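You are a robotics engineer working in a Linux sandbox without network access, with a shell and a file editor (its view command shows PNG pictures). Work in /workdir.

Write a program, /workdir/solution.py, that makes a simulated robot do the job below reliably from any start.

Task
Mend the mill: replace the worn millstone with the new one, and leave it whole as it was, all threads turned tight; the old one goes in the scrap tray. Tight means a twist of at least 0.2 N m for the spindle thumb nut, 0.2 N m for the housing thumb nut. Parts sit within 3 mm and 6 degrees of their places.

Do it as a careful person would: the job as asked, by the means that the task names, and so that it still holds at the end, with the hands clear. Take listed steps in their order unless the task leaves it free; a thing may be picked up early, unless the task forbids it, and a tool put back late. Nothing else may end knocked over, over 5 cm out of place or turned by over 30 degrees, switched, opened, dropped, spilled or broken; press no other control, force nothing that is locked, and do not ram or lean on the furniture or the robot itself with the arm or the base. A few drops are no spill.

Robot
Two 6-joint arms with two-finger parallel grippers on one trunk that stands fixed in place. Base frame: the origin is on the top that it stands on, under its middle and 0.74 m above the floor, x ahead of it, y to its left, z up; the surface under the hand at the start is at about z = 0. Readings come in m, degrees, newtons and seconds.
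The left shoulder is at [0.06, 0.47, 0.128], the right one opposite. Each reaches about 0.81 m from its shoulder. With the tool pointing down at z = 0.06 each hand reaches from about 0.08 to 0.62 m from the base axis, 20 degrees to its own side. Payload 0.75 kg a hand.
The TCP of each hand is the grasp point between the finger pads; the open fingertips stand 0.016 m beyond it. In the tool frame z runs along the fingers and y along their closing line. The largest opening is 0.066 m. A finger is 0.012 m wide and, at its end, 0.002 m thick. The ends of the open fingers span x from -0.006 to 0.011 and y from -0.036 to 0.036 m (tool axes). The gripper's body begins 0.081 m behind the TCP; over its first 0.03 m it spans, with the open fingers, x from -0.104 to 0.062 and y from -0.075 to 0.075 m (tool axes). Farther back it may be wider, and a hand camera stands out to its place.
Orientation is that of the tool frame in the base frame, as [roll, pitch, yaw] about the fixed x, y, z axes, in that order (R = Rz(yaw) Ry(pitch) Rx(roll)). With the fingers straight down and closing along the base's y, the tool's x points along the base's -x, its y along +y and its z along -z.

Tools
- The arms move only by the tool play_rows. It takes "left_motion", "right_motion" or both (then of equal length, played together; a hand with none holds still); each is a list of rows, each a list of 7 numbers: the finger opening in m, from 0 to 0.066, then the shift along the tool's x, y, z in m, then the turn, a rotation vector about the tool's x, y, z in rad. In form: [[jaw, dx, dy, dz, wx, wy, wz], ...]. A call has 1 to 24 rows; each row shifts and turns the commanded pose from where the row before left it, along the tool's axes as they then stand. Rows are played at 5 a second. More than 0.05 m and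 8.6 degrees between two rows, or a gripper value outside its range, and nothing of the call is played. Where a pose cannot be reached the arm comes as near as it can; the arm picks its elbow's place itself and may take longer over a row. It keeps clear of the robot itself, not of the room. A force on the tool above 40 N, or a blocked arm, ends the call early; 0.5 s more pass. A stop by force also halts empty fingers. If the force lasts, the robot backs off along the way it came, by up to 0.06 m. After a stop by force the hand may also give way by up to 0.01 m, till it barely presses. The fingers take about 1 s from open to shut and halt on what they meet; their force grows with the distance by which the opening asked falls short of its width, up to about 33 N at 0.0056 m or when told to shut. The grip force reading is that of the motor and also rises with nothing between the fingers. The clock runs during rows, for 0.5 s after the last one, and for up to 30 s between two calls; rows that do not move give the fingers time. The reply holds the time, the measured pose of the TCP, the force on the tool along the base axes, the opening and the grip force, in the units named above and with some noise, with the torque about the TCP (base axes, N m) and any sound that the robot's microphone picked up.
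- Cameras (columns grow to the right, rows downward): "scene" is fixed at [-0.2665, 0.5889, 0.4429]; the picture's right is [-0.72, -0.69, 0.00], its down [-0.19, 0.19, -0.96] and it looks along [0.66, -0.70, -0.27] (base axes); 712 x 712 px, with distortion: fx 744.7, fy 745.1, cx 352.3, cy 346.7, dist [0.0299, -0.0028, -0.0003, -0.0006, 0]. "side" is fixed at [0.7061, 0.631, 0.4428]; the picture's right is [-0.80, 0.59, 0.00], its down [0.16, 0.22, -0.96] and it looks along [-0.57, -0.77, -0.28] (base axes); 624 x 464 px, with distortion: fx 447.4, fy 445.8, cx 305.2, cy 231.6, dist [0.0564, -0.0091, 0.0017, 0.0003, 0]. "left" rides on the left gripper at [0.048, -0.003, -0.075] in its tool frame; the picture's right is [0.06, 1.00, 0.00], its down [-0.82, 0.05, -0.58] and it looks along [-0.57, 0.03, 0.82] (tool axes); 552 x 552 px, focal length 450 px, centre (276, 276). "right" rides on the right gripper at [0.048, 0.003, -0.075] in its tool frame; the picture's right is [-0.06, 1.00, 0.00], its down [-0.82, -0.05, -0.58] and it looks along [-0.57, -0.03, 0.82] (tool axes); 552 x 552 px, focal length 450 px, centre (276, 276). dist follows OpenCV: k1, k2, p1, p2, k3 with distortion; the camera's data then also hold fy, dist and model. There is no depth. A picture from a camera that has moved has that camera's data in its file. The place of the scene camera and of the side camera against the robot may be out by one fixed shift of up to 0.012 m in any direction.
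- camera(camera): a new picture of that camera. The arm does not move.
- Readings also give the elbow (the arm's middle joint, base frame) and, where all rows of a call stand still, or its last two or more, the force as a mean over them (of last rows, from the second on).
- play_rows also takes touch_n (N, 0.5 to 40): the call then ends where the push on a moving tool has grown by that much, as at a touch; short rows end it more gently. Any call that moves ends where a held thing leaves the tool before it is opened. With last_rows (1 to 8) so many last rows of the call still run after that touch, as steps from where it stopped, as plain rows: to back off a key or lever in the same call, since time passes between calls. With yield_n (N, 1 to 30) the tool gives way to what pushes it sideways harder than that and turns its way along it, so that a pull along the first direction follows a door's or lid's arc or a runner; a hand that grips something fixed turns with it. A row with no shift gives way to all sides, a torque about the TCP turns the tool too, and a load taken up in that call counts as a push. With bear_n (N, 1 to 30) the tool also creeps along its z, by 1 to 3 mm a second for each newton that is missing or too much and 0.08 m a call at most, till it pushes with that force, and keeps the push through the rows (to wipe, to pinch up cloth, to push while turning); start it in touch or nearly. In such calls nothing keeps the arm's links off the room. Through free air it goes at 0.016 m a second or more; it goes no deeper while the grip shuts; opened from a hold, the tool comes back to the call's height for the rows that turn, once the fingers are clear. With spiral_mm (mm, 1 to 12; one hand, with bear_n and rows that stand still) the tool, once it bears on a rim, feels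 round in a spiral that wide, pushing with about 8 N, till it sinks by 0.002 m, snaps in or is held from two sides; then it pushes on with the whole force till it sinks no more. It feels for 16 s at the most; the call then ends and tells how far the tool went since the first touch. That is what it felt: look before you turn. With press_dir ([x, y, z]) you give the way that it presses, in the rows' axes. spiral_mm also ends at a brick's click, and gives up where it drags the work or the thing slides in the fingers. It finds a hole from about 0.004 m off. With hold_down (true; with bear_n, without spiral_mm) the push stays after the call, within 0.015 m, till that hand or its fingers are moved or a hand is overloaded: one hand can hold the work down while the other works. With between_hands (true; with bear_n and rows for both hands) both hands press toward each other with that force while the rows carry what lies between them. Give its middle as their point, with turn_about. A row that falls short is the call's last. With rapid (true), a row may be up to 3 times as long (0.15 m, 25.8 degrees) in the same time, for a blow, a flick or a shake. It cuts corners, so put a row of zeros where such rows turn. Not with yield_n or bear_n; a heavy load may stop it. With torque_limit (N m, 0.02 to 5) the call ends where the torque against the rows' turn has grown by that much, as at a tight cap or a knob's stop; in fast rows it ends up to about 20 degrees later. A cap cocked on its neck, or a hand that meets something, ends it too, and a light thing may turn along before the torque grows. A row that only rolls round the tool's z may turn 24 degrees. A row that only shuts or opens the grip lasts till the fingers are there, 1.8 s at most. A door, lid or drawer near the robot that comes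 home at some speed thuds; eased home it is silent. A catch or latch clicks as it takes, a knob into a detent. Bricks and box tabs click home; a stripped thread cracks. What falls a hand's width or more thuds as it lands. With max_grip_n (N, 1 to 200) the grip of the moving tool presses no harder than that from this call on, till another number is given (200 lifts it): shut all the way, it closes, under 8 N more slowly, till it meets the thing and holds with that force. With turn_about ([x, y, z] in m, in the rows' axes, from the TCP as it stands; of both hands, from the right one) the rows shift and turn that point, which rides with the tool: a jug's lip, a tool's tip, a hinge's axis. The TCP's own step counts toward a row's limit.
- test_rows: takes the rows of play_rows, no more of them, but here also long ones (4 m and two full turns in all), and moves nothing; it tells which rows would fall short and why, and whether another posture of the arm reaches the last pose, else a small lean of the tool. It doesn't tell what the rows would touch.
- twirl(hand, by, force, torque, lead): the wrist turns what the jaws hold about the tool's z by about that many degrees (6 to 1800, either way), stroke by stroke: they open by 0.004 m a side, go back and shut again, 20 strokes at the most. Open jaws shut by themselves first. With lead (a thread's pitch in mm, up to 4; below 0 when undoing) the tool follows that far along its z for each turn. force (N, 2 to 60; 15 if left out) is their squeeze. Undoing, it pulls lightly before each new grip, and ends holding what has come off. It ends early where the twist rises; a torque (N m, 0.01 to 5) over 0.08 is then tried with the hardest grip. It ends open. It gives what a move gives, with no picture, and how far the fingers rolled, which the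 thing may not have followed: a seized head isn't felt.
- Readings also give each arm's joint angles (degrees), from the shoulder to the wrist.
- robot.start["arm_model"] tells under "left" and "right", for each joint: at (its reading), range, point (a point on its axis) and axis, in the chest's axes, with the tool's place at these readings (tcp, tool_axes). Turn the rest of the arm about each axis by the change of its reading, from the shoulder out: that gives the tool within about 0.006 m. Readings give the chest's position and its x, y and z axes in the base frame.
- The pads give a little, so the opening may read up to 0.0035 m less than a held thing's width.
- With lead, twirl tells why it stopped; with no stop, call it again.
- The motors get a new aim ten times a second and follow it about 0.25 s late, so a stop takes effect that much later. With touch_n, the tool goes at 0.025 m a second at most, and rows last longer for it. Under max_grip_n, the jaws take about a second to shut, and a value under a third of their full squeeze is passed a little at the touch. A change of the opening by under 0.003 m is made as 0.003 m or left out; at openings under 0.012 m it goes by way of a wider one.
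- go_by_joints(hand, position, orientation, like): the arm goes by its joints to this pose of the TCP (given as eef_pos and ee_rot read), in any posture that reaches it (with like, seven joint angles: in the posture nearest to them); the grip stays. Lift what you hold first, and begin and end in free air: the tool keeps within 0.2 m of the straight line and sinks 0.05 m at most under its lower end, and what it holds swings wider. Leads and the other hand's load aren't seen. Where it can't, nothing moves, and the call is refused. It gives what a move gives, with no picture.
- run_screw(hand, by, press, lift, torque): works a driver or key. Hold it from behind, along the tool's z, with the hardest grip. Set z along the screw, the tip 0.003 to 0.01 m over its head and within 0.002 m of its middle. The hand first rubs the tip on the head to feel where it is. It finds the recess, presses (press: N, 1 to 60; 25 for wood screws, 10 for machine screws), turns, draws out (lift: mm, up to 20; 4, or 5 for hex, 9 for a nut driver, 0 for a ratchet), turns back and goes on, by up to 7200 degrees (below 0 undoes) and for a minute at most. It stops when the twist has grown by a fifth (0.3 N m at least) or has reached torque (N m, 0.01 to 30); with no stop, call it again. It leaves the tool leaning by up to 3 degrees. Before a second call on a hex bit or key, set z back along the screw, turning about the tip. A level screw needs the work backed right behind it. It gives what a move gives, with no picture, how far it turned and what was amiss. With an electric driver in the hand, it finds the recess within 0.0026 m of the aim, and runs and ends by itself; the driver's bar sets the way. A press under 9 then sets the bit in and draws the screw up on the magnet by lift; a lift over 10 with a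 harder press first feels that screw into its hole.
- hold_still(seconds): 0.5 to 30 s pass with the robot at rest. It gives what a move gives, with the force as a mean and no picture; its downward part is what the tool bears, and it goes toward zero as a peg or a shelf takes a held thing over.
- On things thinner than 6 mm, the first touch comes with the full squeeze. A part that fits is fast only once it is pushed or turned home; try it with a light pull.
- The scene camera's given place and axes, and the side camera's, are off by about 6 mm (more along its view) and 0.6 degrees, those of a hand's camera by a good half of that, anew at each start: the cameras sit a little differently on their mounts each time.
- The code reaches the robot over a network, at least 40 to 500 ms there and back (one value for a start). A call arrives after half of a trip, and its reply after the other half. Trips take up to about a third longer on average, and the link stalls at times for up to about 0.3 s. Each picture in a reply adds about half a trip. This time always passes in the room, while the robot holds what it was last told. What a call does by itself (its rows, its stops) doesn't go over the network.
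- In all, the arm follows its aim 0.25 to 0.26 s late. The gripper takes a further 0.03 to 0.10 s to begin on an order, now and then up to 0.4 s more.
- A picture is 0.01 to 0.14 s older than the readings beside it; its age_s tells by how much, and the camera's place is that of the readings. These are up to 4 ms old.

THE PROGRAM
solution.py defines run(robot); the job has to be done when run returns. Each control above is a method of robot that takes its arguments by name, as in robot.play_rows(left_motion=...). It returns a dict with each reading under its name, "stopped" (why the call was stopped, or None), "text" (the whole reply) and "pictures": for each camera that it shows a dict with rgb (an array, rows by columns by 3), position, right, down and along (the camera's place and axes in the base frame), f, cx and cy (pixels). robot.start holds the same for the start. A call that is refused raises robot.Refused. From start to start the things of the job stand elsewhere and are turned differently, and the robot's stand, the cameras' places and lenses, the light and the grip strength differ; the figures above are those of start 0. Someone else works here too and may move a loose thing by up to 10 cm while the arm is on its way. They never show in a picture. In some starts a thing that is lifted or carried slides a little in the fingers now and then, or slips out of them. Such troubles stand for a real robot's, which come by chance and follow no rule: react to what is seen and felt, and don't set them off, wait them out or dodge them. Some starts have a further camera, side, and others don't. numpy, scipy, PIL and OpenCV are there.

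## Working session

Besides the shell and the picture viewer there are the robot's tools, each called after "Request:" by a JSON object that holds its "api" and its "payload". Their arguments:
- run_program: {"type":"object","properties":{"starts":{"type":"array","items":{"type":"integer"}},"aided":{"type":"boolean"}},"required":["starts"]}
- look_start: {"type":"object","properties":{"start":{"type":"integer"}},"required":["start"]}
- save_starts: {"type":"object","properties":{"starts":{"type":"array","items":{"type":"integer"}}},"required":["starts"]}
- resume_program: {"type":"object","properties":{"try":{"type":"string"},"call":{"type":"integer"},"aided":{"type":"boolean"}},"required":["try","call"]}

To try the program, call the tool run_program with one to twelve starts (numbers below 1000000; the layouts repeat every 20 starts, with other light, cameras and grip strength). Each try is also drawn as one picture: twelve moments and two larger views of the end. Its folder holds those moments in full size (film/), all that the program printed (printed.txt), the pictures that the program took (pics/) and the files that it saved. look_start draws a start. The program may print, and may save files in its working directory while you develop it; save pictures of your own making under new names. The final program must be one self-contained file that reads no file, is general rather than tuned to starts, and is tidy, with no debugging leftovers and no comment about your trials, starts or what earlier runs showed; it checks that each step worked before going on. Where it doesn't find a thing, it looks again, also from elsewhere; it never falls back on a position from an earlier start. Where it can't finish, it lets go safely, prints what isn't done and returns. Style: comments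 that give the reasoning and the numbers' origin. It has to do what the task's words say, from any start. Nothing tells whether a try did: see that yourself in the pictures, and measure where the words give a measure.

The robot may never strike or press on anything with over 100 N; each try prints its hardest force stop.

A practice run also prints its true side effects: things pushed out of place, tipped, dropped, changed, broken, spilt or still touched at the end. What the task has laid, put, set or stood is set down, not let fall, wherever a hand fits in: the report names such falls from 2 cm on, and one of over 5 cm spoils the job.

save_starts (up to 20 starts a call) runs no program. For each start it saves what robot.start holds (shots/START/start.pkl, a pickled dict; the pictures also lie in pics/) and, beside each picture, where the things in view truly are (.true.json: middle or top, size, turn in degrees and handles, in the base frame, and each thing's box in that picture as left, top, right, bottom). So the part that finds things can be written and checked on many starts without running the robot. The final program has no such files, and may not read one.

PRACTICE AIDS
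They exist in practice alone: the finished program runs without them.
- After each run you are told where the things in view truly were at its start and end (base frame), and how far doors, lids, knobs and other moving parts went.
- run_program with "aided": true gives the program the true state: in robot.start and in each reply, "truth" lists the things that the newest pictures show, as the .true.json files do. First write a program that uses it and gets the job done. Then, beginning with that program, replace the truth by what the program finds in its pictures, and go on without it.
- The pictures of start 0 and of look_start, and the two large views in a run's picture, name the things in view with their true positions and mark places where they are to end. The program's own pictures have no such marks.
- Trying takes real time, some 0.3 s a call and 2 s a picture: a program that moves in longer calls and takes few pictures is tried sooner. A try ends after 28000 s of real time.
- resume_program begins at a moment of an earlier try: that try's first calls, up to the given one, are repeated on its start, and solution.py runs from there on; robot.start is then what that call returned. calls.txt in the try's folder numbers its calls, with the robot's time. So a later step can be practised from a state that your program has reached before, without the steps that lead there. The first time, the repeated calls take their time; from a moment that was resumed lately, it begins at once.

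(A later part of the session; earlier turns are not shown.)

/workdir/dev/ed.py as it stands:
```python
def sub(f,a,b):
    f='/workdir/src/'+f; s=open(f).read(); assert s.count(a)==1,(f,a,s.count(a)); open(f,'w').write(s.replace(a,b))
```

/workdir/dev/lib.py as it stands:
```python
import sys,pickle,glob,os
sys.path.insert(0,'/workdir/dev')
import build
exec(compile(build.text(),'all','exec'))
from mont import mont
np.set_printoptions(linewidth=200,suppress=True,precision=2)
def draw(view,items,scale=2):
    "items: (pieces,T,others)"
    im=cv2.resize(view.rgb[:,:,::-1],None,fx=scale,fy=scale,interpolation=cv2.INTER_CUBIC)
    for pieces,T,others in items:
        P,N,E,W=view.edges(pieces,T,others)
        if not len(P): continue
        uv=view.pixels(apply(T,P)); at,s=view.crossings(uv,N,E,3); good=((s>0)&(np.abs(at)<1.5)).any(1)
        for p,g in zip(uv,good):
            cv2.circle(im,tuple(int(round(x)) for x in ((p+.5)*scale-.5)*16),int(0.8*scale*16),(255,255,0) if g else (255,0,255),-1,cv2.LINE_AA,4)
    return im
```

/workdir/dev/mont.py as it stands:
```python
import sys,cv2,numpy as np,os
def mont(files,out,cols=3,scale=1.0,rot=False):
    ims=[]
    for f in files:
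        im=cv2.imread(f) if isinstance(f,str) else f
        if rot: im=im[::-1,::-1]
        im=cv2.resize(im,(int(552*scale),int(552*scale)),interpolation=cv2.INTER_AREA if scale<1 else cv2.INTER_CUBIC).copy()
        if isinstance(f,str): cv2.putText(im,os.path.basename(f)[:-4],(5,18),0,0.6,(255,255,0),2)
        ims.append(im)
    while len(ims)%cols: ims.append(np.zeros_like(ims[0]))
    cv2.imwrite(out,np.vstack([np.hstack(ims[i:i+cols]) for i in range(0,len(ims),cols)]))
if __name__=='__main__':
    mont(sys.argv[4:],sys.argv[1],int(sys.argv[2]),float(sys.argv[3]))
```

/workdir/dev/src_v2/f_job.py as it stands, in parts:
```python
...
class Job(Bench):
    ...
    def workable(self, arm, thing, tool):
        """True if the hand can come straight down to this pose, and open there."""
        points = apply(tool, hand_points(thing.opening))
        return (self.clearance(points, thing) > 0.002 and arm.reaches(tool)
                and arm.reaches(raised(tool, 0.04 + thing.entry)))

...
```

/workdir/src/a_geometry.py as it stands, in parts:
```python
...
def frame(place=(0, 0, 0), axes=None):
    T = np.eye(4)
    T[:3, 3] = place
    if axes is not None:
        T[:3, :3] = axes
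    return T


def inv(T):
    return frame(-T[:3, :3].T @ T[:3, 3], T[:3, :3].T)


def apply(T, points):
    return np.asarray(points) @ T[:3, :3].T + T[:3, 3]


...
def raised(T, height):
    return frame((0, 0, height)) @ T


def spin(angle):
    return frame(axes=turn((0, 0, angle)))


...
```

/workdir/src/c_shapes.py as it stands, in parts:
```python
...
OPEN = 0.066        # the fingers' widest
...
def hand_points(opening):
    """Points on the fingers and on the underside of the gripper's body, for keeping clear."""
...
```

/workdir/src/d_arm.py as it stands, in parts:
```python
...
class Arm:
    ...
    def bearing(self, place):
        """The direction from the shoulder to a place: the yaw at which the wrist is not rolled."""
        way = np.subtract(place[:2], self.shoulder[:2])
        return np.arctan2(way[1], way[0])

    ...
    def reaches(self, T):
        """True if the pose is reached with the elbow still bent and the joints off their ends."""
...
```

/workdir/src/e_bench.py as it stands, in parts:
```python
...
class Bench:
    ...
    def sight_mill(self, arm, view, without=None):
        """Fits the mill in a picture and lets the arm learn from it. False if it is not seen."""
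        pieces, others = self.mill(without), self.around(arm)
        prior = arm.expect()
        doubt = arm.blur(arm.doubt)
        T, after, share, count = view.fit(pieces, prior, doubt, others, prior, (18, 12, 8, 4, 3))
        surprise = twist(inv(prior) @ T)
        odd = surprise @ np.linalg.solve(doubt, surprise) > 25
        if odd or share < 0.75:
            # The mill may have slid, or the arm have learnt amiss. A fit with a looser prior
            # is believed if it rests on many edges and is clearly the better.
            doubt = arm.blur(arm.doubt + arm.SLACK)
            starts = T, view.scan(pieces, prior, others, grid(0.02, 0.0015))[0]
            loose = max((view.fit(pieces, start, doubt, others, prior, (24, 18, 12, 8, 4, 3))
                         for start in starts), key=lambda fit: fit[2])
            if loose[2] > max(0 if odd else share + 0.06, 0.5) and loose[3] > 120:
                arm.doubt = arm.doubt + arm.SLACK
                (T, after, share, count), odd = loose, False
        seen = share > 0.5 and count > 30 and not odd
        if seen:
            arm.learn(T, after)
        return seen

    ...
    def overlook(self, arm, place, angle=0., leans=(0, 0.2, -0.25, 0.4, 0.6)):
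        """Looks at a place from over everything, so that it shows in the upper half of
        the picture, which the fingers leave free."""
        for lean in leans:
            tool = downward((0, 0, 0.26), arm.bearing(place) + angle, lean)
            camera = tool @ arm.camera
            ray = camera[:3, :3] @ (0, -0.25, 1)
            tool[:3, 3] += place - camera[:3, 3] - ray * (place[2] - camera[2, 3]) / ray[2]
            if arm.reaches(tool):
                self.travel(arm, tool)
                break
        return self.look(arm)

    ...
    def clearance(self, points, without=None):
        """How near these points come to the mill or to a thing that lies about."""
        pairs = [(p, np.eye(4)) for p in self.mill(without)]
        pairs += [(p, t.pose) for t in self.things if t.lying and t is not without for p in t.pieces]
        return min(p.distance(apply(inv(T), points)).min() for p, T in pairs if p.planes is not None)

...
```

```bash
cd /workdir && cat src/f_job.py
```

```text
# ---------------------------------------------------------------- handling

STROKE = 165    # degrees to either side; the wrist's range ends at 175
AJAR = 0.036    # frees a nut by 5 mm a side and still lets the fingers turn beside the housing
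NEEDED = 0.2    # N m, from the task
TIGHT = 0.33    # N m: a good margin over that, and short of where the pads slip on a nut


class Job(Bench):

    # ---- choosing grips and places

    def grip_for(self, thing, pose, yaw, lean=0.):
        """The tool pose that takes a thing which stands at pose."""
        aside = thing.hold[0] * np.array([np.sin(yaw), -np.cos(yaw), 0])
        return downward(pose[:3, 3] + aside + (0, 0, thing.hold[1]), yaw, lean)

    def workable(self, arm, thing, tool):
        """True if the hand can come straight down to this pose, and open there."""
        points = apply(tool, hand_points(thing.opening))
        return (self.clearance(points, thing) > 0.002 and arm.reaches(tool)
                and arm.reaches(raised(tool, 0.04 + thing.entry)))

    def goal_for(self, arm, thing, held, pose):
        """The pose, turned if the thing is round, to which an arm can bring a thing that
        it holds so. None if there is none."""
        unrolled = arm.bearing(pose[:3, 3]) - facing(pose @ inv(held))
        for angle in unrolled + TURNS if thing.round else [0]:
            if self.workable(arm, thing, pose @ spin(angle) @ inv(held)):
                return pose @ spin(angle)
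        return None

    def choose_grip(self, thing, goal):
        """The arm, yaw and lean with which a thing can be taken and brought to goal. The housing
        is best gripped in line with its ears: then a tilt in the fingers moves both holes alike."""
        place = thing.pose[:3, 3]
        for lean, angle, arm in itertools.product(LEANS, TURNS, self.nearest(place)):
            yaw = angle + (arm.bearing(place) if thing.round else heading(thing.pose))
            tool = self.grip_for(thing, thing.pose, yaw, lean)
            if abs(wrap(yaw - arm.bearing(place))) < 2.1 and self.workable(arm, thing, tool) and (
                    goal is None or self.goal_for(arm, thing, inv(tool) @ thing.pose, goal) is not None):
                return arm, yaw, lean
        raise Trouble(f'no hand can get at the {thing.name}')

    def free_place(self, arm):
        """A place on the board for the held thing, with room for the fingers all round. The housing
        is long, so the round things go far out and leave it the middle."""
        thing = arm.held
        spots = [(x, y, BOARD) for x in np.arange(-0.11, 0.135, 0.01) for y in np.arange(-0.39, 0.395, 0.01)]
        turns = [0] if thing.round else np.radians([0, 45, -45, 90, -90])
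        poses = np.array([frame(spot) @ spin(angle) for spot in spots for angle in turns])
        points = thing.points[::5] @ poses[:, :3, :3].transpose(0, 2, 1) + poses[:, None, :3, 3]
        on_board = (np.abs(points[..., :2] - (0.01, 0)) < (0.145, 0.435)).all((1, 2))
        poses, points = self.board @ poses[on_board], apply(self.board, points[on_board])
        room = np.full(len(poses), 0.045)
        for outline in [BODY[0].points] + [apply(t.pose, t.points) for t in self.things if t.lying]:
            sides = ConvexHull(outline[:, :2]).equations
            room = np.minimum(room, (points[..., :2] @ sides[:, :2].T + sides[:, 2]).max(2).min(1))
        # Near its own shoulder the arm is folded too tightly to work well.
        away = norm((poses[:, :3, 3] - arm.shoulder)[:, :2], axis=1)
        merit = 20 * room + (1 if thing.round else -1) * norm(poses[:, :2, 3], axis=1)
        order = [k for k in np.argsort(-merit) if 0.22 < away[k] < 0.48 and room[k] > 0.012]
        for k in order[::3][:40]:
            goal = self.goal_for(arm, thing, thing.pose, poses[k])
            if goal is not None and abs(wrap(facing(goal @ inv(thing.pose)) - arm.bearing(goal[:3, 3]))) < 2:
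                return goal
        raise Trouble(f'there is no room for the {thing.name}')

    # ---- taking and putting

    def descend(self, arm, goal):
        """Goes slowly down to goal, or till it touches. Returns how far above goal it is then."""
        unsure = arm.go(goal, step=0.003, loaded=True, touch_n=12)
        left = (arm.pose - goal)[2, 3]
        # The joints' friction can feign a touch. Short steps tell: after a true one it gets no farther.
        while unsure and left > 0.001:
            arm.go(raised(goal, max(left - 0.007, 0)), step=0.003, loaded=True)
            before, left = left, (arm.pose - goal)[2, 3]
            unsure = before - left > 0.0025
        return left

    def take(self, thing, goal=None):
        """Gets a thing into a hand that can bring it to goal, and returns that arm."""
        if thing.holder:
            return thing.holder
        self.find(thing)
        arm, yaw, lean = self.choose_grip(thing, goal)
        clear = 0.026 + thing.height - thing.hold[1]    # the fingertips 10 mm over its top
        arm.jaw = min(OPEN, thing.width + 0.03)
        self.travel(arm, raised(self.grip_for(thing, thing.pose, yaw, lean), clear + 0.03))
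        arm.jaw = thing.opening
        for height in (clear, clear - 0.005):
            view = self.look(arm)
            if thing.seated and not view.mill:
                raise Trouble('the mill is not where it was')
            if not thing.seated:
                thing.pose, share = self.sight(view, thing, thing.pose)
                if share < 0.45:
                    thing.leave(None)
                    raise Trouble(f'the {thing.name} is not where it was')
            tool = self.grip_for(thing, thing.pose, yaw, lean)
            arm.go(raised(tool, height), step=0.012)
        if self.descend(arm, tool) > 0.006:
            raise Trouble(f'the fingers met something at the {thing.name}')
        before = arm.pose
        if abs(arm.grip(0) - thing.width) > 0.006:
            raise Trouble(f'the fingers did not get hold of the {thing.name}')
        seated = thing.seated
        self.hold(arm, thing, inv(before) @ thing.pose)
        self.lift(arm, thing.entry if seated else 0.005)
        self.look(arm)
        return arm

    def hold(self, arm, thing, held):
        """Notes a thing as held. Shutting, the fingers have centred it between them."""
        middle = apply(held, (0, 0, thing.hold[1]))[1]
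        held[1, 3] -= middle - np.sign(middle) * thing.hold[0]
        thing.pose = thing.taken = held
        thing.holder, arm.held, thing.seated = arm, thing, False

    def lift(self, arm, length):
        """Draws the held thing straight up, off a stud of this length. The first short pull
        shows whether it is free: a long one would lift the whole mill."""
        start = arm.pose
        for height in (0.007, length + 0.008):
            arm.go(raised(start, height), step=0.004, loaded=True)
            if (arm.pose - start)[2, 3] < height - 0.0062:
                thing = arm.held
                arm.go(start, step=0.004, loaded=True)
                self.let_go(arm)
                thing.seated = norm((thing.pose - thing.seat)[:3, 3]) < thing.entry
                raise Trouble(f'the {thing.name} sticks')

    def let_go(self, arm):
        thing = arm.held
        thing.leave(frame(thing.place[:3, 3]) @ spin(heading(thing.place)))
        arm.grip(thing.opening)

    def withdraw(self, arm):
        """Rises clear of what the open fingers stand round, and opens them for a view of it."""
        arm.go(raised(arm.pose, 0.045), step=0.012)
        if abs(arm.rolled) > 120:
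            arm.roll(0)

    def set_down(self, arm, goal):
        """Stands the held thing at goal, from just above it, and sees that it stays there."""
        thing = arm.held
        arm.go(raised(goal, 0.028) @ inv(thing.pose), step=0.012)
        if self.descend(arm, raised(goal, -0.003) @ inv(thing.pose)) > 0.009:
            arm.go(raised(arm.pose, 0.03), step=0.012)
            raise Trouble(f'the {thing.name} met something on its way down')
        self.let_go(arm)
        thing.pose[2, 3] = goal[2, 3]
        self.withdraw(arm)
        thing.pose, share = self.sight(self.look(arm), thing, thing.pose)
        if share < 0.4:
            thing.leave(None)
            raise Trouble(f'the {thing.name} did not stay where it was put')

    def park(self, arm):
        goal = self.free_place(arm)
        self.travel(arm, raised(goal, 0.045) @ inv(arm.held.pose))
        self.look(arm)
        self.set_down(arm, goal)

    def reachable(self, arm, pose):
        """goal_for the held thing; if the grip does not allow it, the thing is put by."""
        thing = arm.held
        goal = self.goal_for(arm, thing, thing.pose, pose)
        if goal is None:
            self.park(arm)
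            raise Trouble(f'the {thing.name} has to be gripped anew')
        return goal

    def insert(self, arm):
        """Brings the held thing onto its stud, or into its rim. The play there is about 1 mm, and
        so is the arm's aim, so it pecks lightly: a map tells where the way in is likely to be, and
        each peck that lands on the edge rules out the spot under it."""
        thing = arm.held
        goal = self.reachable(arm, thing.seat)

        def over(height, aside=(0, 0, 0)):
            return frame((*aside[:2], height)) @ goal @ spin(aside[2]) @ inv(thing.pose)

        def off():
            return (thing.place - goal)[:3, 3]

        # The housing hides the mill from right above. From 0.15 m nearer the robot the mill shows
        # between the fingers, and from 0.03 m its near edge shows beside the housing.
        self.travel(arm, over(thing.entry + 0.036, (0 if thing.round else -0.15, 0, 0)))
        if not self.look(arm).mill:
            raise Trouble('the mill is not where it was')
        if not thing.round:
            arm.go(over(thing.entry + 0.036, (-0.03, 0, 0)))
            self.look(arm)
            arm.go(over(thing.entry + 0.033), step=0.012)
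        spots = grid(0.004, 0.0002)[:, :2]
        chance = np.exp(-0.5 * (norm(spots, axis=1) / 0.0011) ** 2)
        catches = np.exp(-(norm(spots[:, None] - spots, axis=2) / 0.0011) ** 4)
        for peck in range(14):
            aside = (*spots[(catches @ chance).argmax()], 0 if thing.round else 0.008 * (0, 0, 1, -1)[peck % 4])
            if peck % 3 == 0:
                arm.go(over(thing.entry + 0.013, aside), step=0.008)
                self.look(arm)
            for height in (0.008, 0.004):
                arm.go(over(thing.entry + height, aside), step=0.004)
            arm.go(over(thing.entry - 0.0055, aside), step=0.002, loaded=True)
            landed = off()[:2]
            if off()[2] < thing.entry - 0.003:
                # Slides down the stud, letting it lead sideways.
                if off()[2] > thing.rest:
                    self.descend(arm, over(thing.rest - 0.002, (*landed / 2, aside[2])))
                self.look(arm)
                if off()[2] < thing.rest + 0.003 and tilt(thing.place) < np.radians(4):
                    self.let_go(arm)
                    thing.pose, thing.seated = raised(thing.seat, thing.rest), True
                    return
                arm.go(raised(arm.pose, thing.entry + 0.005 - off()[2]), step=0.004, loaded=True)
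            chance *= 1 - 0.9 * np.exp(-(norm(spots - landed, axis=1) / 0.0011) ** 4)
        arm.go(raised(arm.pose, 0.02), step=0.008)
        self.park(arm)
        raise Trouble(f'the {thing.name} found no way in')

    def sits(self, arm, thing):
        """Sees, from above, whether a thing sits in its place."""
        view = self.look(arm, thing)
        others = self.around(arm) + [(p, view.world) for p in self.mill(thing)]
        T, _, share, _ = view.fit(thing.pieces, view.world @ thing.seat, spread((0.001, 0.001, 0.004), 2), others)
        T = inv(view.world) @ T
        return share > 0.4 and norm((T - thing.seat)[:3, 3]) < 0.003 and tilt(T) < np.radians(5)

    # ---- threads

    def straddle(self, nut):
        """Brings the open fingers of the nearer arm round a nut that is on its stud."""
        arm = self.nearest(nut.seat[:3, 3])[0]
        tool = self.grip_for(nut, nut.seat, arm.bearing(nut.seat[:3, 3]))
        if norm((arm.pose - tool)[:3, 3]) > 0.012:
            arm.jaw = AJAR + 0.006
            self.travel(arm, raised(tool, 0.055))
            for height in (0.032, 0.024):
                if not self.look(arm).mill:
                    raise Trouble('the mill is not where it was')
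                arm.go(raised(tool, height), step=0.012)
            if self.descend(arm, tool) > 0.006:
                raise Trouble(f'the fingers met something at the {nut.name}')
        return arm

    def wind_back(self, arm, nut, angle, height):
        """Opens, rolls the wrist back to an angle, and centres on the nut if it has strayed."""
        arm.roll(angle, AJAR)
        tool = self.grip_for(nut, raised(nut.seat, height), facing(arm.pose))
        if np.abs(gap(tool, arm.pose) / (0.002, 0.002, 0.003, 0.02, 0.02, 1)).max() > 1:
            arm.go(tool, step=0.01)

    def stroke(self, arm, nut, angle, **options):
        stopped = arm.roll(angle, 0, **options)
        if arm.opening < nut.width - 0.006:
            raise Trouble(f'the fingers lost the {nut.name}')
        return stopped

    def unscrew(self, nut):
        """Undoes a nut with strokes of the wrist, and lifts it off. The threads have six turns,
        so from the seventh stroke on a light pull tries whether it is free."""
        arm = self.straddle(nut)
        nut.tight = False
        for count in range(1, 14):
            self.wind_back(arm, nut, STROKE, min(count / 8, 0.9) * nut.rest)
            self.stroke(arm, nut, -STROKE)
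            if count >= 7:
                before = arm.pose
                arm.go(raised(before, 0.005), step=0.005, loaded=True)
                if (arm.pose - before)[2, 3] > 0.002:
                    break
                arm.go(before, step=0.005, loaded=True)
        else:
            raise Trouble(f'the {nut.name} does not come off')
        for each in self.arms:
            each.unsettle(0.001, 0.5)
        self.hold(arm, nut, inv(before) @ raised(nut.seat, nut.rest))
        self.lift(arm, nut.entry - nut.rest)
        arm.roll(0)

    def tighten(self, arm, nut):
        """Turns a nut on in steps of 2 degrees and reads the twist at rest, since a stop on torque
        overshoots and then springs back. The wrist's friction, read with open fingers, is taken off."""
        self.wind_back(arm, nut, -30, 0)
        arm.roll(-24)
        friction, best = max(arm.torque(), 0.05), 0.
        arm.grip(0)
        for angle in range(-22, 8, 2):
            self.stroke(arm, nut, angle)
            best = max(best, arm.torque() - friction)
            if best > TIGHT:
                break
        arm.grip(AJAR)
        return best

    def screw(self, nut):
        """Runs a nut down and turns it tight. The last strokes are slow, to meet the seat gently."""
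        arm, twists = self.straddle(nut), [0.]
        for count in range(14):
            self.wind_back(arm, nut, -STROKE, max(0.8 - count / 7, 0) * nut.rest)
            if count in (0, 8, 10):     # a light push lets the thread take
                arm.grip(0)
                arm.go(raised(arm.pose, -0.002), loaded=True)
            if self.stroke(arm, nut, STROKE, step=23.9 if count < 6 else 8, torque_limit=0.2):
                twists.append(self.tighten(arm, nut))
                if twists[-1] > TIGHT or sum(t > 1.1 * NEEDED for t in twists) > 2:
                    break
        for each in self.arms:
            each.unsettle(0.001, 0.5)
        arm.roll(0, AJAR + 0.006)
        self.withdraw(arm)
        nut.pose = nut.seat
        nut.tight = twists[-1] > 1.1 * NEEDED and self.sits(arm, nut)

    # ---- the steps

    def take_off(self, thing):
        if thing.seated and thing.rest:
            self.unscrew(thing)
        elif thing.seated:
            self.take(thing)
        self.find(thing)
        if thing.holder or thing.pose[2, 3] > DECK / 2:
            self.park(self.take(thing))

    def scrap(self, thing):
        def floor():
            return raised(self.tray.pose, TRAY_FLOOR)

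        self.find(self.tray)
        self.find(thing)
        if thing.lying and norm((thing.pose - floor())[:3, 3]) < 0.04:
            return
        arm = self.take(thing, floor())
        self.travel(arm, raised(self.reachable(arm, floor()), 0.06) @ inv(thing.pose))
        self.tray.pose, share = self.sight(self.look(arm), self.tray, self.tray.pose)
        if share < 0.4:
            self.tray.leave(None)
            raise Trouble('the scrap tray is not where it was')
        self.set_down(arm, self.reachable(arm, floor()))

    def put_on(self, thing):
        if thing.seated:        # an earlier attempt left it amiss
            self.take_off(thing)
        arm = self.take(thing, thing.seat)
        self.insert(arm)
        if thing.rest:
            self.screw(thing)
            if not thing.tight:
                raise Trouble(f'the {thing.name} did not go down tight')
        else:
            self.withdraw(arm)
            if not self.sits(arm, thing):
                raise Trouble(f'the {thing.name} does not sit right')

    def recover(self):
        """Frees the empty hands and takes stock anew."""
        for arm in self.arms:
            if not arm.held and arm.pose[2, 3] < 0.25:
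                arm.grip(max(arm.jaw, min(OPEN, arm.opening + 0.012)))
                self.withdraw(arm)
        self.survey()

    def attempt(self, step, *things):
        """Does a step, and after any trouble recovers and does it again from where things stand."""
        for count in range(6):
            try:
                if count:
                    self.recover()
                step(*things)
                return True
            except (Trouble, self.robot.Refused) as trouble:
                print(f'Trouble: {trouble}.')
        return False

    def stand_back(self):
        for arm in self.arms:
            if arm.held:
                self.park(arm)
            self.retire(arm)

    def steps(self):
        covers = [self.funnel, *self.nuts, self.housing, self.spindle_nut]
        return ([('find the mill', self.survey)]
                + [(f'take off the {thing.name}', self.take_off, thing) for thing in covers]
                + [('put the worn stone in the scrap tray', self.scrap, self.worn)]
                + [(f'put on the {thing.name}', self.put_on, thing) for thing in [self.new] + covers[::-1]])


def run(robot):
    job = Job(robot)
    steps = job.steps()
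    while steps and job.attempt(*steps[0][1:]):
        steps.pop(0)
    if not job.attempt(job.stand_back):
        steps.append(('take the hands clear',))
    print('Not done: ' + '; '.join(step[0] for step in steps) if steps else 'The mill is mended.')
```

```bash
cd /workdir && ls; ls dev; cat dev/xd.py; cat dev/replay.py; cat dev/build.py; cat dev/sum.sh
```

```text
dev
pics
runs
shots
solution.py
src
start0
__pycache__
all_scene.png
all_side.png
ba.py
ba2.py
build.py
crop.py
ed.py
fake.py
fits1.pkl
fits3.pkl
harness.py
kin.py
lib.py
m.png
m1.png
mock.py
model0.py
mont.py
replay.py
show.py
src_v1
src_v2
sum.sh
t1.py
t10.py
t11.py
t12.py
t13.py
t14.py
t15.py
t16.py
t17.py
t18.py
t19.py
t2.py
t3.py
t4.py
t5.py
t6.py
t7.py
t8.py
t9.py
v0.py
x1.py
x2.py
x3.py
x4.py
xc.py
xd.py
z1.png
z2.png
import sys,traceback
sys.path.insert(0,'/workdir/dev')
import harness
RB=[None]; STEP=[0]; RESUME=None
def say(*a): RB[0].say(*a)
_print=print
def print(*a): _print(*a); say('PRINT',*a)
def err(T,U):
    d=gap(T,U); return np.r_[d[:3]*1e3,np.degrees(d[3:])]
def tr(key): return [(t['centre'],t.get('yaw'),t.get('tilt')) for t in RB[0].truth or [] if key and key in t['name'] and 'centre' in t] or ''
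TN={'funnel':'funnel','left housing nut':'housing thumb','right housing nut':'housing thumb','housing':'stone housing','spindle nut':'spindle','worn stone':'worn','new stone':'new','scrap tray':'tray'}
def hook(cls,name,after):
    f=getattr(cls,name)
    def g(self,*a,**k):
        before=self.pose if cls is Arm else None
        r=f(self,*a,**k); after(self,before,r,*a,**k); return r
    setattr(cls,name,g)
def _go(a,before,r,*G,**k):
    extra=''
    if a.held is not None and a.held.seat is not None:
        d=err(a.pose@a.held.pose,a.held.seat)
        if np.abs(d[:2]).max()<12: extra=f'vs seat {np.round(d[:3],1)}'
    say('go',a.hand[0],np.round(G[-1][:3,3]*1e3),'err',np.round(err(a.pose,G[-1]),1),'F',a.reply[a.hand+'_contact_force'],a.opening,'T' if k.get('touch_n') else 'L' if k.get('loaded') else '',extra,r[:60])
def _roll(a,before,r,to,*_,**k):
    p=a.pose; say('roll',a.hand[0],to,'->',round(a.rolled,1),np.round(p[:3,3]*1e3,1),'F',a.reply[a.hand+'_contact_force'],'M',a.reply[a.hand+'_moment'][2],a.opening,a.reply[a.hand+'_finger_force'],r[:60])
def _grip(a,before,r,o): say('grip',a.hand[0],o,r,a.reply[a.hand+'_finger_force'],np.round(err(a.pose,before),1))
hook(Arm,'go',_go); hook(Arm,'roll',_roll); hook(Arm,'grip',_grip); hook(Arm,'torque',lambda a,b,r: say('torque',round(r,3)))
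FITS=[]
_fit=View.fit
def fit(v,*a,**k):
    r=_fit(v,*a,**k); FITS.append(r); return r
View.fit=fit
hook(Bench,'sight_held',lambda B,_,r,*a: setattr(B,'_held',r))
_look=Bench.look
def look(B,a,*args,**k):
    p=a.pose; g=a.held.pose if a.held else None; t=a.held; FITS.clear()
    try: v=_look(B,a,*args,**k)
    finally: B.step=STEP[0]; RB[0].state('bench',B)
    say('look',a.hand[0],v.mill,round(FITS[-1][2],2),FITS[-1][3],np.round(err(a.pose,p),1),*((t.name,round(B._held,2),np.round(err(t.pose,g),1),'at',np.round(t.place[:3,3]*1e3,1),'tilt',np.round(np.degrees(t.place[:2,2]),1),tr(TN[t.name])) if t and t.pose is not None else ()))
    return v
Bench.look=look
QUIET=[0]
def _sight(B,_,r,view,thing,*a,**k):
    if not QUIET[0]: say('sight',thing.name,np.round(r[0][:3,3]*1e3,1),round(np.degrees(heading(r[0])),1),round(r[1],2),tr(TN[thing.name]))
hook(Bench,'sight',_sight)
_search=Bench.search
def search(B,view,t):
    QUIET[0]=1; _search(B,view,t); QUIET[0]=0
    say('search',t.name,None if t.pose is None else np.round(np.r_[t.pose[:3,3]*1e3,np.degrees(heading(t.pose)),np.degrees(tilt(t.pose))],1),tr(TN[t.name]))
Bench.search=search
hook(Bench,'search_mill',lambda B,_,r,a,v: (say('search_mill',r is not None,a.camera_fits,np.round(inv(a.stand)[:3,3]*1e3,1),np.round([f[2] for f in FITS[-6:]],2)),RB[0].state('bench',B)))
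hook(Job,'sits',lambda B,_,r,a,t: say('sits',t.name,r,round(FITS[-1][2],2),np.round(err(a.pose@a.camera@FITS[-1][0],t.seat),1),tr(TN[t.name])))
hook(Job,'tighten',lambda B,_,r,a,t: say('TIGHTEN',t.name,round(r,3)))
hook(Job,'choose_grip',lambda B,_,r,t,g: say('choose',t.name,r[0].hand,round(np.degrees(r[1])),r[2]))
_attempt=Job.attempt
def attempt(B,step,*things):
    names=[s[1:] for s in Job_steps(B)]; STEP[0]=names.index((step,*things)) if (step,*things) in names else 99
    say('STEP',STEP[0],step.__name__,[t.name for t in things]); return _attempt(B,step,*things)
Job.attempt=attempt; Job_steps=Job.steps
def glob_one(run):
    import glob; return glob.glob('/workdir/runs/'+run+'*')[0]
def restore(run,n,R):
    O=harness.load(run,n,R); B=Job.__new__(Job)
    class Fake: start=harness.read(glob_one('005_start0'))[0][2]
    Job.__init__(B,Fake); B.robot=R
    for k,v in O.__dict__.items():
        if isinstance(v,(np.ndarray,float,int,set)): setattr(B,k,v)
    m={id(o):t for o,t in zip(O.things,B.things)}
    for a,o in zip(B.arms,O.arms):
        a.__dict__.update(o.__dict__); a.held=m.get(id(o.held))
    for o in O.things:
        t=m[id(o)]; t.pose,t.seated=o.pose,o.seated; t.holder=B.arms[O.arms.index(o.holder)] if o.holder else None
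        for k in('taken','tight','last'):
            if hasattr(o,k): setattr(t,k,getattr(o,k))
    return B
_run=run
def run(robot):
    R=RB[0]=harness.Rob(robot,globals())
    try:
        if RESUME:
            B=restore(*RESUME[:2],R); Job.steps=lambda s: Job_steps(s)[B.step:B.step+RESUME[2]]; Job.__init__=lambda s,r: s.__dict__.update(B.__dict__)
        _run(R)
    except Exception: traceback.print_exc(); say(traceback.format_exc())
"Replays the pictures of recorded runs through the present mill filter. usage: replay.py [-v] [-n last] runs"
from lib import *
import harness,re,multiprocessing
cv2.setNumThreads(1)
harness.G.update(globals())
def err(T,U):
    d=gap(T,U); return np.r_[d[:3]*1e3,np.degrees(d[3:])]
FITS=[]; _fit=View.fit
def fit(v,*a,**k): r=_fit(v,*a,**k); FITS.append(r); return r
View.fit=fit
def adopt(B,O):
    for t,o in zip(B.things,O.things):
        t.pose,t.seated,t.taken,t.last=o.pose,o.seated,o.taken,o.last; t.holder=B.arms[O.arms.index(o.holder)] if o.holder else None
    for a,o in zip(B.arms,O.arms): a.held=B.things[O.things.index(o.held)] if o.held else None
def play(run,last=999):
    d=glob.glob('/workdir/runs/'+run+'*')[0]; L=harness.read(d); txt=open(d+'/log.txt').read()
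    searches={int(x) for x in re.findall(r'\[(\d+) \S+ \S+ search_mill',txt)}
    class R:
        start=L[0][2]
        def camera(camera): return R.pic
    B=Job(R); h=None
    for n,tag,o in L:
        if n>last: break
        if tag=='play_rows':
            for a in B.arms:
                if a.hand+'_motion' in o[0]: a.note(o[1])
        if tag=='camera': h=o[0]['camera']; R.pic=o[1]
        if tag=='bench' and h:
            O=harness.loads(o); adopt(B,O); a=B.arms[h=='right']; h=None; v=B.picture(a); FITS.clear()
            if not a.sees_mill: a.sees_mill=B.search_mill(a,v) is not None; yield n,B,a,v,'search',a.sees_mill,np.zeros(6),O; continue
            p=a.pose; ok=B.sight_mill(a,v); v.world,v.arm=inv(a.pose@a.camera),a
            yield n,B,a,v,'look',ok,err(a.pose,p),O
def one(run):
    out=[]; E=[]; miss=[]; loose=[]; sh=[]
    for n,B,a,v,kind,ok,e,O in play(run,LAST):
        f=FITS[-1] if kind=='search' and FITS else FITS[0] if FITS else (0,0,0,0)
        if V or (n>20 and kind=='look' and ((ok and max(x[2] for x in FITS[-3:])<0.62) or np.abs(e/(1.5,1.5,2,.6,.6,.6)).max()>1)): out.append(f'{n} {a.hand[0]} {kind} {ok} {a.held and a.held.name} {np.round(a.pose[:3,3]*1e3)} {[(round(float(x[2]),2),int(x[3])) for x in FITS[-3:]]} {np.round(e,1)} vs old {np.round(err(a.pose,O.arms[a.hand=="right"].pose),1)}')
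        if kind=='look' and ok and n>20 and norm(a.pose[:2,3])<0.1: E.append(e)
        if ok: sh.append(max(x[2] for x in FITS[-3:]))
        if not ok and (kind=='search' or f[3]>40): miss.append(n)
    E=np.array(E).reshape(-1,6)
    out.append(f'{run} rms {np.sqrt((E**2).mean(0))} max {np.abs(E).max(0) if len(E) else 0} lowest shares {np.sort(sh)[:3]} missed {miss}')
    return '\n'.join(out)
if __name__=='__main__':
    args=sys.argv[1:]; V='-v' in args; LAST=999
    if V: args.remove('-v')
    if '-n' in args: i=args.index('-n'); LAST=int(args[i+1]); del args[i:i+2]
    runs=sorted(os.path.basename(d) for x in args for d in glob.glob('/workdir/runs/'+x+'*'))
    with multiprocessing.Pool(2) as P:
        for r in P.imap(one,runs): print(r,flush=True)
import glob,sys
def text(): return ''.join(open(f).read() for f in sorted(glob.glob('/workdir/src/*.py')))
if __name__=='__main__':
    t=text()
    for f in sys.argv[1:]: t+='\n\n'+open(f).read()
    open('/workdir/solution.py','w').write(t.rstrip()+'\n')
    compile(t,'solution.py','exec')
#!/bin/bash
# usage: sum.sh 011
for d in /workdir/runs/$1_start*; do echo "== $(basename $d) $(tail -1 $d/log.txt | cut -c1-22)"; grep 'PRINT\|TIGHTEN\|sits\|left the tool\|sound\|hear\|PECKS' $d/log.txt | sed 's/\[(\[.*//; s/ r[0-9]*\]/]/' | cut -c1-${2:-150}; done
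```

```bash
cd /workdir && ls runs | tail -14; ls runs/011_start41*; cat dev/harness.py; cat dev/lib.py; cat dev/ed.py; sed -n '/^\[17[5-9]/,$p' runs/011_start41*/log.txt | cut -c1-220 | head -40
```

```text
010_start29
010_start35
011_start40
011_start41
011_start43
011_start44
011_start45
011_start46
011_start47
011_start48
011_start50
011_start51
011_start52
011_start53
calls.txt
film
film.png
log.pkl
log.txt
pics
printed.txt
solution.py
"""Development only: logs calls, saves and restores the program's state."""
import pickle,io,time,numpy as np,os
G={}
def _mk(name): return object.__new__(G[name])
class P(pickle.Pickler):
    def persistent_id(s,o): return 'robot' if isinstance(o,Rob) else None
    def reducer_override(s,o):
        n=type(o).__name__
        if n in G and G[n] is type(o) and not isinstance(o,(type,Exception)) and n in('Arm','Chain','Thing','Piece','Bench','Job'):
            return _mk,(n,),dict(o.__dict__)
        return NotImplemented
class U(pickle.Unpickler):
    def persistent_load(s,p): return s.robot
def dumps(o):
    b=io.BytesIO(); P(b).dump(o); return b.getvalue()
def loads(b,robot=None):
    u=U(io.BytesIO(b)); u.robot=robot; return u.load()
class Rob:
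    def __init__(s,robot,g,n=0):
        G.update(g); s.r=robot; s.start=robot.start; s.Refused=robot.Refused; s.n=n; s.f=open('log.pkl','wb'); s.t=open('log.txt','w'); s.truth=robot.start.get('truth'); s.time=robot.start.get('time_s',0); s.t0=time.time()
        s.put('start',{k:v for k,v in robot.start.items()})
    def put(s,tag,o): pickle.dump((s.n,tag,o),s.f); s.f.flush()
    def say(s,*a):
        with np.printoptions(linewidth=220,suppress=True,precision=2): print(f'[{s.n} {s.time:.0f}s r{time.time()-s.t0:.0f}]',*a,file=s.t,flush=True)
    def __getattr__(s,name):
        f=getattr(s.r,name)
        def call(**kw):
            s.n+=1
            r=f(**kw)
            s.time=r.get('time_s',s.time); s.truth=r.get('truth',s.truth)
            s.put(name,(kw,r))
            if name not in('play_rows','camera') or r.get('stopped') or any(w in r.get('text','').lower() for w in('sound','hear','thud','crack','click')):
                skip=('left_','right_','chest','time_s','left j','right j','truth')
                s.say(name,{k:v for k,v in kw.items() if 'motion' not in k},'|',' / '.join(l for l in r['text'].split('\n') if not l.startswith(skip))[:700])
            return r
        return call
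    def snap(s,tag,o):
        open(f'snap_{s.n:04d}_{tag}.pkl','wb').write(dumps(o)); s.say('SNAP',tag)
    def state(s,tag,o): s.put(tag,dumps(o))
def read(d):
    out=[]
    with open(os.path.join(d,'log.pkl'),'rb') as f:
        while True:
            try: out.append(pickle.load(f))
            except EOFError: return out
def load(run,n,R):
    import glob
    d=glob.glob('/workdir/runs/'+run+'*')[0]
    st=[o for k,tag,o in read(d) if tag=='bench' and k==n]
    B=loads(st[-1] if st else open(glob.glob(d+f'/snap_{n:04d}_*')[0],'rb').read(),R)
    R.n=n
    return B
import sys,pickle,glob,os
sys.path.insert(0,'/workdir/dev')
import build
exec(compile(build.text(),'all','exec'))
from mont import mont
np.set_printoptions(linewidth=200,suppress=True,precision=2)
def draw(view,items,scale=2):
    "items: (pieces,T,others)"
    im=cv2.resize(view.rgb[:,:,::-1],None,fx=scale,fy=scale,interpolation=cv2.INTER_CUBIC)
    for pieces,T,others in items:
        P,N,E,W=view.edges(pieces,T,others)
        if not len(P): continue
        uv=view.pixels(apply(T,P)); at,s=view.crossings(uv,N,E,3); good=((s>0)&(np.abs(at)<1.5)).any(1)
        for p,g in zip(uv,good):
            cv2.circle(im,tuple(int(round(x)) for x in ((p+.5)*scale-.5)*16),int(0.8*scale*16),(255,255,0) if g else (255,0,255),-1,cv2.LINE_AA,4)
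    return im
def sub(f,a,b):
    f='/workdir/src/'+f; s=open(f).read(); assert s.count(a)==1,(f,a,s.count(a)); open(f,'w').write(s.replace(a,b))
[175 389s r743] look l True 1.0 68 [-0.1  0.2 -0.3  0.   0.   0. ]
[175 389s r743] sight new stone [-137.7  184.8   13.8] -0.4 0.98 [([0.178, 0.249, 0.024], -13.0, 0)]
[176 391s r744] go l [-138.  185.   55.] err [ 0.6 -0.8 -0.6  0.1  0.  -0.3] F [-1.0, -0.4, 2.4] 0.0661   
[177 393s r747] go l [-138.  185.   34.] err [-0.1  0.4  0.1 -0.1 -0.  -0. ] F [0.9, 0.5, 3.9] 0.0661 T  
[178 395s r751] grip l 0 0.0538 33.3 [-0.5  0.1 -1.1  0.1  0.1  0.1]
[179 396s r753] go l [-138.  185.   40.] err [-0.7  1.8  0.2  0.1 -0.1 -0.2] F [0.2, 1.0, -6.3] 0.0538 L  
[180 398s r755] go l [-138.  185.   46.] err [-1.4  2.6 -0.6  0.2  0.1 -0.1] F [0.6, 0.4, -6.3] 0.0538 L  
[181 398s r756] look l True 0.96 46 [ 0.   0.1 -0.1  0.   0.   0. ] new stone 0.97 [-0.5  0.2 -0.9  0.  -0.   0.2] at [-139.1  187.4   25.9] tilt [ 0.2 -0.3] [([0.177, 0.252, 0.036], -13.0, 0)]
[182 400s r759] play_rows {} | stopped in row 6 (left hand): the held thing left the tool; the commanded pose is now the measured one
[182 400s r759] PRINT Trouble: the new stone slipped out of the fingers.
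[183 401s r760] grip l 0.012 0.0121 0.0 [0. 0. 0. 0. 0. 0.]
[184 403s r762] go l [-118.  160.  155.] err [-0.2  0.3 -0.6  0.1 -0.   0.1] F [-0.9, 0.5, -5.2] 0.0121   
[185 404s r763] grip r 0.066 0.0659 0.0 [ 0.6 -0.6  0.2 -0.1 -0.1  0. ]
[186 406s r764] go r [ -39. -508.  266.] err [-0.3 -0.5 -6.  -0.2  0.9 -0.1] F [-3.6, -1.3, -5.3] 0.0659   
[187 408s r766] go l [-70. 108. 260.] err [ 1.   1.2  2.8 -0.2 -0.2  0. ] F [-0.4, 0.1, -3.9] 0.0121   
[188 408s r767] look l True 0.82 128 [ 0.5 -0.3  0.3 -0.  -0.2 -0. ]
[189 410s r770] go l [-129.  246.  260.] err [-1.3  0.6 -0.3 -0.2  0.1 -0.1] F [1.6, -4.5, 3.4] 0.0121   
[190 410s r771] look l True 0.94 47 [-0.4  0.   0.1  0.   0.1  0. ]
[190 410s r771] sight housing [ 30.7 190.7  14.1] -89.8 0.0 [([0.346, 0.255, 0.045], -180.0, 0)]
[190 410s r777] search housing [ 30.7 190.7  14.1 -89.8   0. ] [([0.346, 0.255, 0.045], -180.0, 0)]
[190 410s r777] sight spindle nut [-50.8 317.3  14. ] -125.0 0.65 [([0.265, 0.382, 0.023], -71.0, 0)]
[190 410s r777] sight worn stone [  73.5 -229.5   18.5] -22.4 0.0 [([0.386, -0.165, 0.028], -114.0, 0)]
[190 410s r777] search worn stone [  73.5 -229.5   18.5  -22.4    0. ] [([0.386, -0.165, 0.028], -114.0, 0)]
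[190 410s r778] search new stone None [([0.166, 0.254, 0.021], -18.0, 26)]
[190 410s r778] sight scrap tray [  71.9 -229.9   14.3] -0.3 0.0 [([0.385, -0.165, 0.028], -90.0, 0)]
[190 410s r778] search scrap tray [  71.9 -229.9   14.3   -0.3    0. ] [([0.385, -0.165, 0.028], -90.0, 0)]
[191 419s r785] go l [-10. 305. 260.] err [ 1.3 -1.2 -3.1  0.5  0.3  0.1] F [-6.0, 1.7, -5.7] 0.0121   
[192 419s r785] look l False 1.0 19 [ 0.  0.  0. -0. -0.  0.]
[192 419s r785] sight funnel [ 99.7 380.3  14.5] 55.6 0.74 [([0.415, 0.445, 0.05], -31.0, 0)]
[192 419s r786] sight housing [ 31.3 190.1  13.6] -89.7 0.95 [([0.346, 0.255, 0.045], -180.0, 0)]
[192 419s r786] search new stone None [([0.166, 0.254, 0.021], -18.0, 26)]
[193 421s r788] go l [-28. 377. 257.] err [-2.  -2.   1.7 -0.   0.1 -0.2] F [4.7, -1.9, 4.0] 0.0121   
[194 425s r791] go r [ -63. -117.  260.] err [ 1.1  0.8  0.3  0.3  0.1 -0.2] F [-3.9, -7.6, -3.7] 0.0659   
[195 425s r793] look r True 0.8 167 [-0.5 -0.1 -0.2 -0.   0.  -0. ]
[196 427s r795] go r [-121. -255.  260.] err [ 0.1  0.2 -0.8 -0.  -0.   0.2] F [1.9, 6.6, 2.8] 0.0659   
[197 427s r796] look r True 0.87 171 [-0.6  0.  -0.1  0.   0.   0. ]
[197 427s r796] sight left housing nut [-32.1 383.2  14.6] -113.4 0.86 [([0.283, 0.453, 0.024], -54.0, 0), ([0.444, -0.325, 0.024], -145.0, 0)]
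[197 427s r796] sight housing [ 31.4 191.   14. ] -88.7 0.81 [([0.346, 0.255, 0.045], -180.0, 0)]
[197 427s r796] sight spindle nut [-50.7 315.9  14. ] -125.3 0.91 [([0.265, 0.382, 0.023], -71.0, 0)]
[197 427s r796] sight worn stone [  73.5 -229.5   18.5] -22.4 0.0 [([0.386, -0.165, 0.028], -114.0, 0)]
```

```bash
cd /workdir/dev && python3 - <<'E'
from ed import sub
sub('e_bench.py',"""        if odd or share < 0.75:
            # The mill may have slid, or the arm have learnt amiss. A fit with a looser prior
            # is believed if it rests on many edges and is clearly the better.
""","""        # Parts that were put back sit off their seats by their play, so fewer edges agree then.
        refitted = any(t.seated and t.taken is not None for t in self.things)
        if odd or share < (0.52 if refitted else 0.75):
            # The mill may have slid, or the arm have learnt amiss. A fit with a looser prior
            # is believed if it rests on many edges and is clearly the better.
""")
sub('e_bench.py',"""        the picture, which the fingers leave free.\"\"\"
        for lean in leans:
""","""        the picture, which the fingers leave free.\"\"\"
        if not arm.held:
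            arm.jaw = OPEN
        for lean in leans:
""")
sub('f_job.py',"""    def workable(self, arm, thing, tool):
        \"\"\"True if the hand can come straight down to this pose, and open there.\"\"\"
        points = apply(tool, hand_points(thing.opening))
        return (self.clearance(points, thing) > 0.002 and arm.reaches(tool)
                and arm.reaches(raised(tool, 0.04 + thing.entry)))

    def goal_for(self, arm, thing, held, pose):
""","""    def workable(self, arm, thing, tool, spare=0.):
        \"\"\"True if the hand can come straight down to this pose and open there, with reach to spare.\"\"\"
        points = apply(tool, hand_points(thing.opening))
        out = frame(apply(spin(arm.bearing(tool[:3, 3])), (spare, 0, 0.04 + thing.entry)))
        return self.clearance(points, thing) > 0.002 and arm.reaches(tool) and arm.reaches(out @ tool)

    def goal_for(self, arm, thing, held, pose, spare=0.):
""")
sub('f_job.py',"pose @ spin(angle) @ inv(held)):","pose @ spin(angle) @ inv(held), spare):")
sub('f_job.py',"""                    goal is None or self.goal_for(arm, thing, inv(tool) @ thing.pose, goal) is not None):
""","""                    goal is None or self.goal_for(arm, thing, inv(tool) @ thing.pose, goal, 0.015) is not None):
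""")
E
grep -h 'choose' ../runs/011_start*/log.txt | cut -d']' -f2 | sort | uniq -c | sort -k3,4 | head -80; cat mock.py | head -60
```

```text
      1  choose funnel left -5 0
      1  choose funnel left -57 0
      1  choose funnel left -59 0
      3  choose funnel left -4 0
      3  choose funnel left -58 0
      1  choose funnel right 13 0
      1  choose funnel right 15 0
      1  choose funnel right 36 0
      3  choose funnel right 34 0
      4  choose funnel right 14 0
      4  choose funnel right 33 0
      4  choose funnel right 35 0
      2  choose housing left -90 0
      2  choose housing left 45 0
      5  choose housing left 0 0
      1  choose housing right -7 0
     12  choose housing right 0 0
      1  choose left housing nut left -20 0
      1  choose left housing nut left -5 0
      3  choose left housing nut left -16 0
      3  choose left housing nut left -17 0
      3  choose left housing nut left -4 0
      1  choose new stone left -53 0.15
      1  choose new stone left -54 0.15
      1  choose new stone left -57 0
      1  choose new stone left -58 0.15
      1  choose new stone left -61 0
      1  choose new stone left -62 0
      1  choose new stone left -63 0
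      1  choose new stone left -64 0.15
      1  choose new stone left -68 0
      2  choose new stone left -48 0.15
      2  choose new stone left -64 0
      1  choose right housing nut right 6 0
      2  choose right housing nut right 20 0
      2  choose right housing nut right 21 0
      5  choose right housing nut right 7 0
      1  choose spindle nut left -17 0
      1  choose spindle nut left -22 0
      1  choose spindle nut right 14 0
      2  choose spindle nut left -23 0
      5  choose spindle nut right 15 0
      1  choose worn stone right 41 0
      1  choose worn stone right 59 0
      1  choose worn stone right 63 0.3
      2  choose worn stone right 40 0
      2  choose worn stone right 64 0.3
      2  choose worn stone right 65 0.3
      5  choose worn stone right 60 0
"Ideal kinematics, crude contacts and all-knowing eyes: catches bugs in planning and flow. usage: mock.py starts"
from lib import *
import json,time
FRICTION[:]=0; SOFTNESS[:]=0
class World:
    Refused=RuntimeError
    def __init__(s,n,seed=None):
        s.start=pickle.load(open(f'/workdir/shots/{n}/start.pkl','rb')); th={}
        for f in glob.glob(f'/workdir/shots/{n}/pics/*.true.json'):
            d=json.load(open(f))
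            for t in (d if isinstance(d,list) else d.get('things',[])): th[t['name']]=t
        tray=[v for k,v in th.items() if 'tray' in k][0]['centre']; s.M=frame((0.315,tray[1]+0.23,0))
        s.T=Bench(s); T=s.T; T.board=np.eye(4); T.new.leave(inv(s.M)@frame((*th['new millstone']['centre'][:2],BOARD))); T.tray.leave(frame((0.07,-0.23,BOARD)))
        for a in T.arms: a.base=inv(s.M); a.cmd=a.read; a.thing=None
        s.turns={t.name:6. for t in T.things if t.rest}; s.calls=0; s.t=0; s.worst=1; s.rng=np.random.default_rng(seed); s.slip=0
    def camera(s,camera): s.calls+=1
    def play_rows(s,torque_limit=None,touch_n=None,**k):
        (key,rows),=k.items(); a=s.T.arms[key[0]=='r']; s.calls+=1; s.t+=0.7+0.2*len(rows); stopped=None; M=0; assert len(rows)<=24
        for r in rows:
            assert norm(r[1:4])<=0.05 and (norm(r[4:])<=0.15 or (norm(r[1:6])==0 and abs(r[6])<=0.4189)),r
            a.cmd=a.cmd@nudge(np.array(r[1:])); q=a.chain.inverse(a.cmd,a.q); a.q=q
            assert np.abs(gap(a.chain.forward(q)[0],a.cmd)).max()<1e-3 and (q>a.chain.limits[:,0]).all() and (q<a.chain.limits[:,1]).all(),('reach',np.degrees(q))
            t=a.thing; P=a.pose
            if t and r[0]>t.width:
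                t.leave(P@t.pose); a.thing=None
                if t.seat is not None and norm((t.pose-t.seat)[:3,3])<0.01 : t.seated=True; t.pose=t.seat
                t=None
            if not t:
                a.opening=r[0]
                for u in s.T.things[:-1]:
                    if u.holder is None and r[0]<u.width and abs(norm((P-u.pose)[:2,3])-u.hold[0])<0.004 and abs(P[2,3]-u.pose[2,3]-u.hold[1])<0.009:
                        z=raised(u.pose,u.rest*(1-s.turns[u.name]/6)) if u.rest and u.seated else u.pose
                        a.thing=t=u; a.opening=u.width-0.001; u.pose=inv(P)@z; u.holder=a; u.seated=False
            if t:
                p=(P@t.pose)[:3,3]; on=norm(p[:2]-t.seat[:2,3])<0.003; low=t.seat[2,3]+t.rest if on else s.T.level(p); dz=max(0,low-p[2])
                if t.rest and on and (s.turns[t.name]>0 or p[2]<low+0.001):
                    s.turns[t.name]=max(0,s.turns[t.name]+r[6]/2/np.pi); M=max(0,s.turns[t.name]-6)*20
                    if s.turns[t.name]>0: dz=t.seat[2,3]+t.rest*(1-s.turns[t.name]/6)-p[2]; dz=0 if abs(r[6])>0.01 else dz
                    if abs(r[6])>0.01: t.pose=inv(P)@raised(t.seat,t.rest*(1-s.turns[t.name]/6)); dz=0
                    if torque_limit and M>torque_limit: stopped='torque'; s.turns[t.name]=6
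                a.q=a.chain.inverse(raised(a.cmd,dz),q)
            pts=apply(a.pose,hand_points(a.opening)); c=min(s.T.clearance(pts,t or (s.T.funnel if abs(norm((a.pose-s.T.funnel.place)[:2,3])-0.0485)<0.004 else None)),pts[:,2].min()-BOARD)
            if t and not on and p[2]>low+0.03: c=min(c,s.T.clearance(apply(t.place,t.points)))
            if c<0.0005 and c<s.worst: s.worst=c; print('   close',round(c*1e3,1),a.hand,a.pose[:3,3],t and t.name)
            if t and not on and p[2]>low+0.03 and s.rng.random()<s.slip:
                x=p[:2]+s.rng.normal(0,0.03,2); U=frame((*x,s.T.level(x)))@spin(s.rng.uniform(-3,3))
                if s.T.clearance(apply(raised(U,0.002),t.points))>0.001: t.leave(U); a.thing=None; a.opening=0; stopped='the held thing left the tool'
            if stopped: break
        F=a.chain.forward(a.q)[0]; h=a.hand; j=np.zeros(7); j[JOINTS]=np.degrees(a.q)
        if stopped: a.cmd=F
        return {h+'_eef_pos':F[:3,3],h+'_ee_rot':Rotation.from_matrix(F[:3,:3]).as_euler('xyz',degrees=True),h+'_joint angles':j,h+'_opening':a.opening,h+'_moment':np.array([0,0,M]),'stopped':stopped}
def true(B,t): return B.robot.T.things[B.things.index(t)]
class V:
    f=450;centre=np.array([276,276]);size=np.array([552,552]);pixels=View.pixels;inside=View.inside
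def picture(B,a): B.robot.camera(a.hand); return V()
def search_mill(B,a,v):
    m=inv(B.robot.M)@inv(a.stand); a.base=inv(B.robot.M); return m
def sight(B,v,t,g,reach=0): u=true(B,t); return (u.pose.copy(),0.9) if norm((u.place-g)[:3,3])<0.012 else (g,0)
def search(B,v,t):
    u=true(B,t)
```

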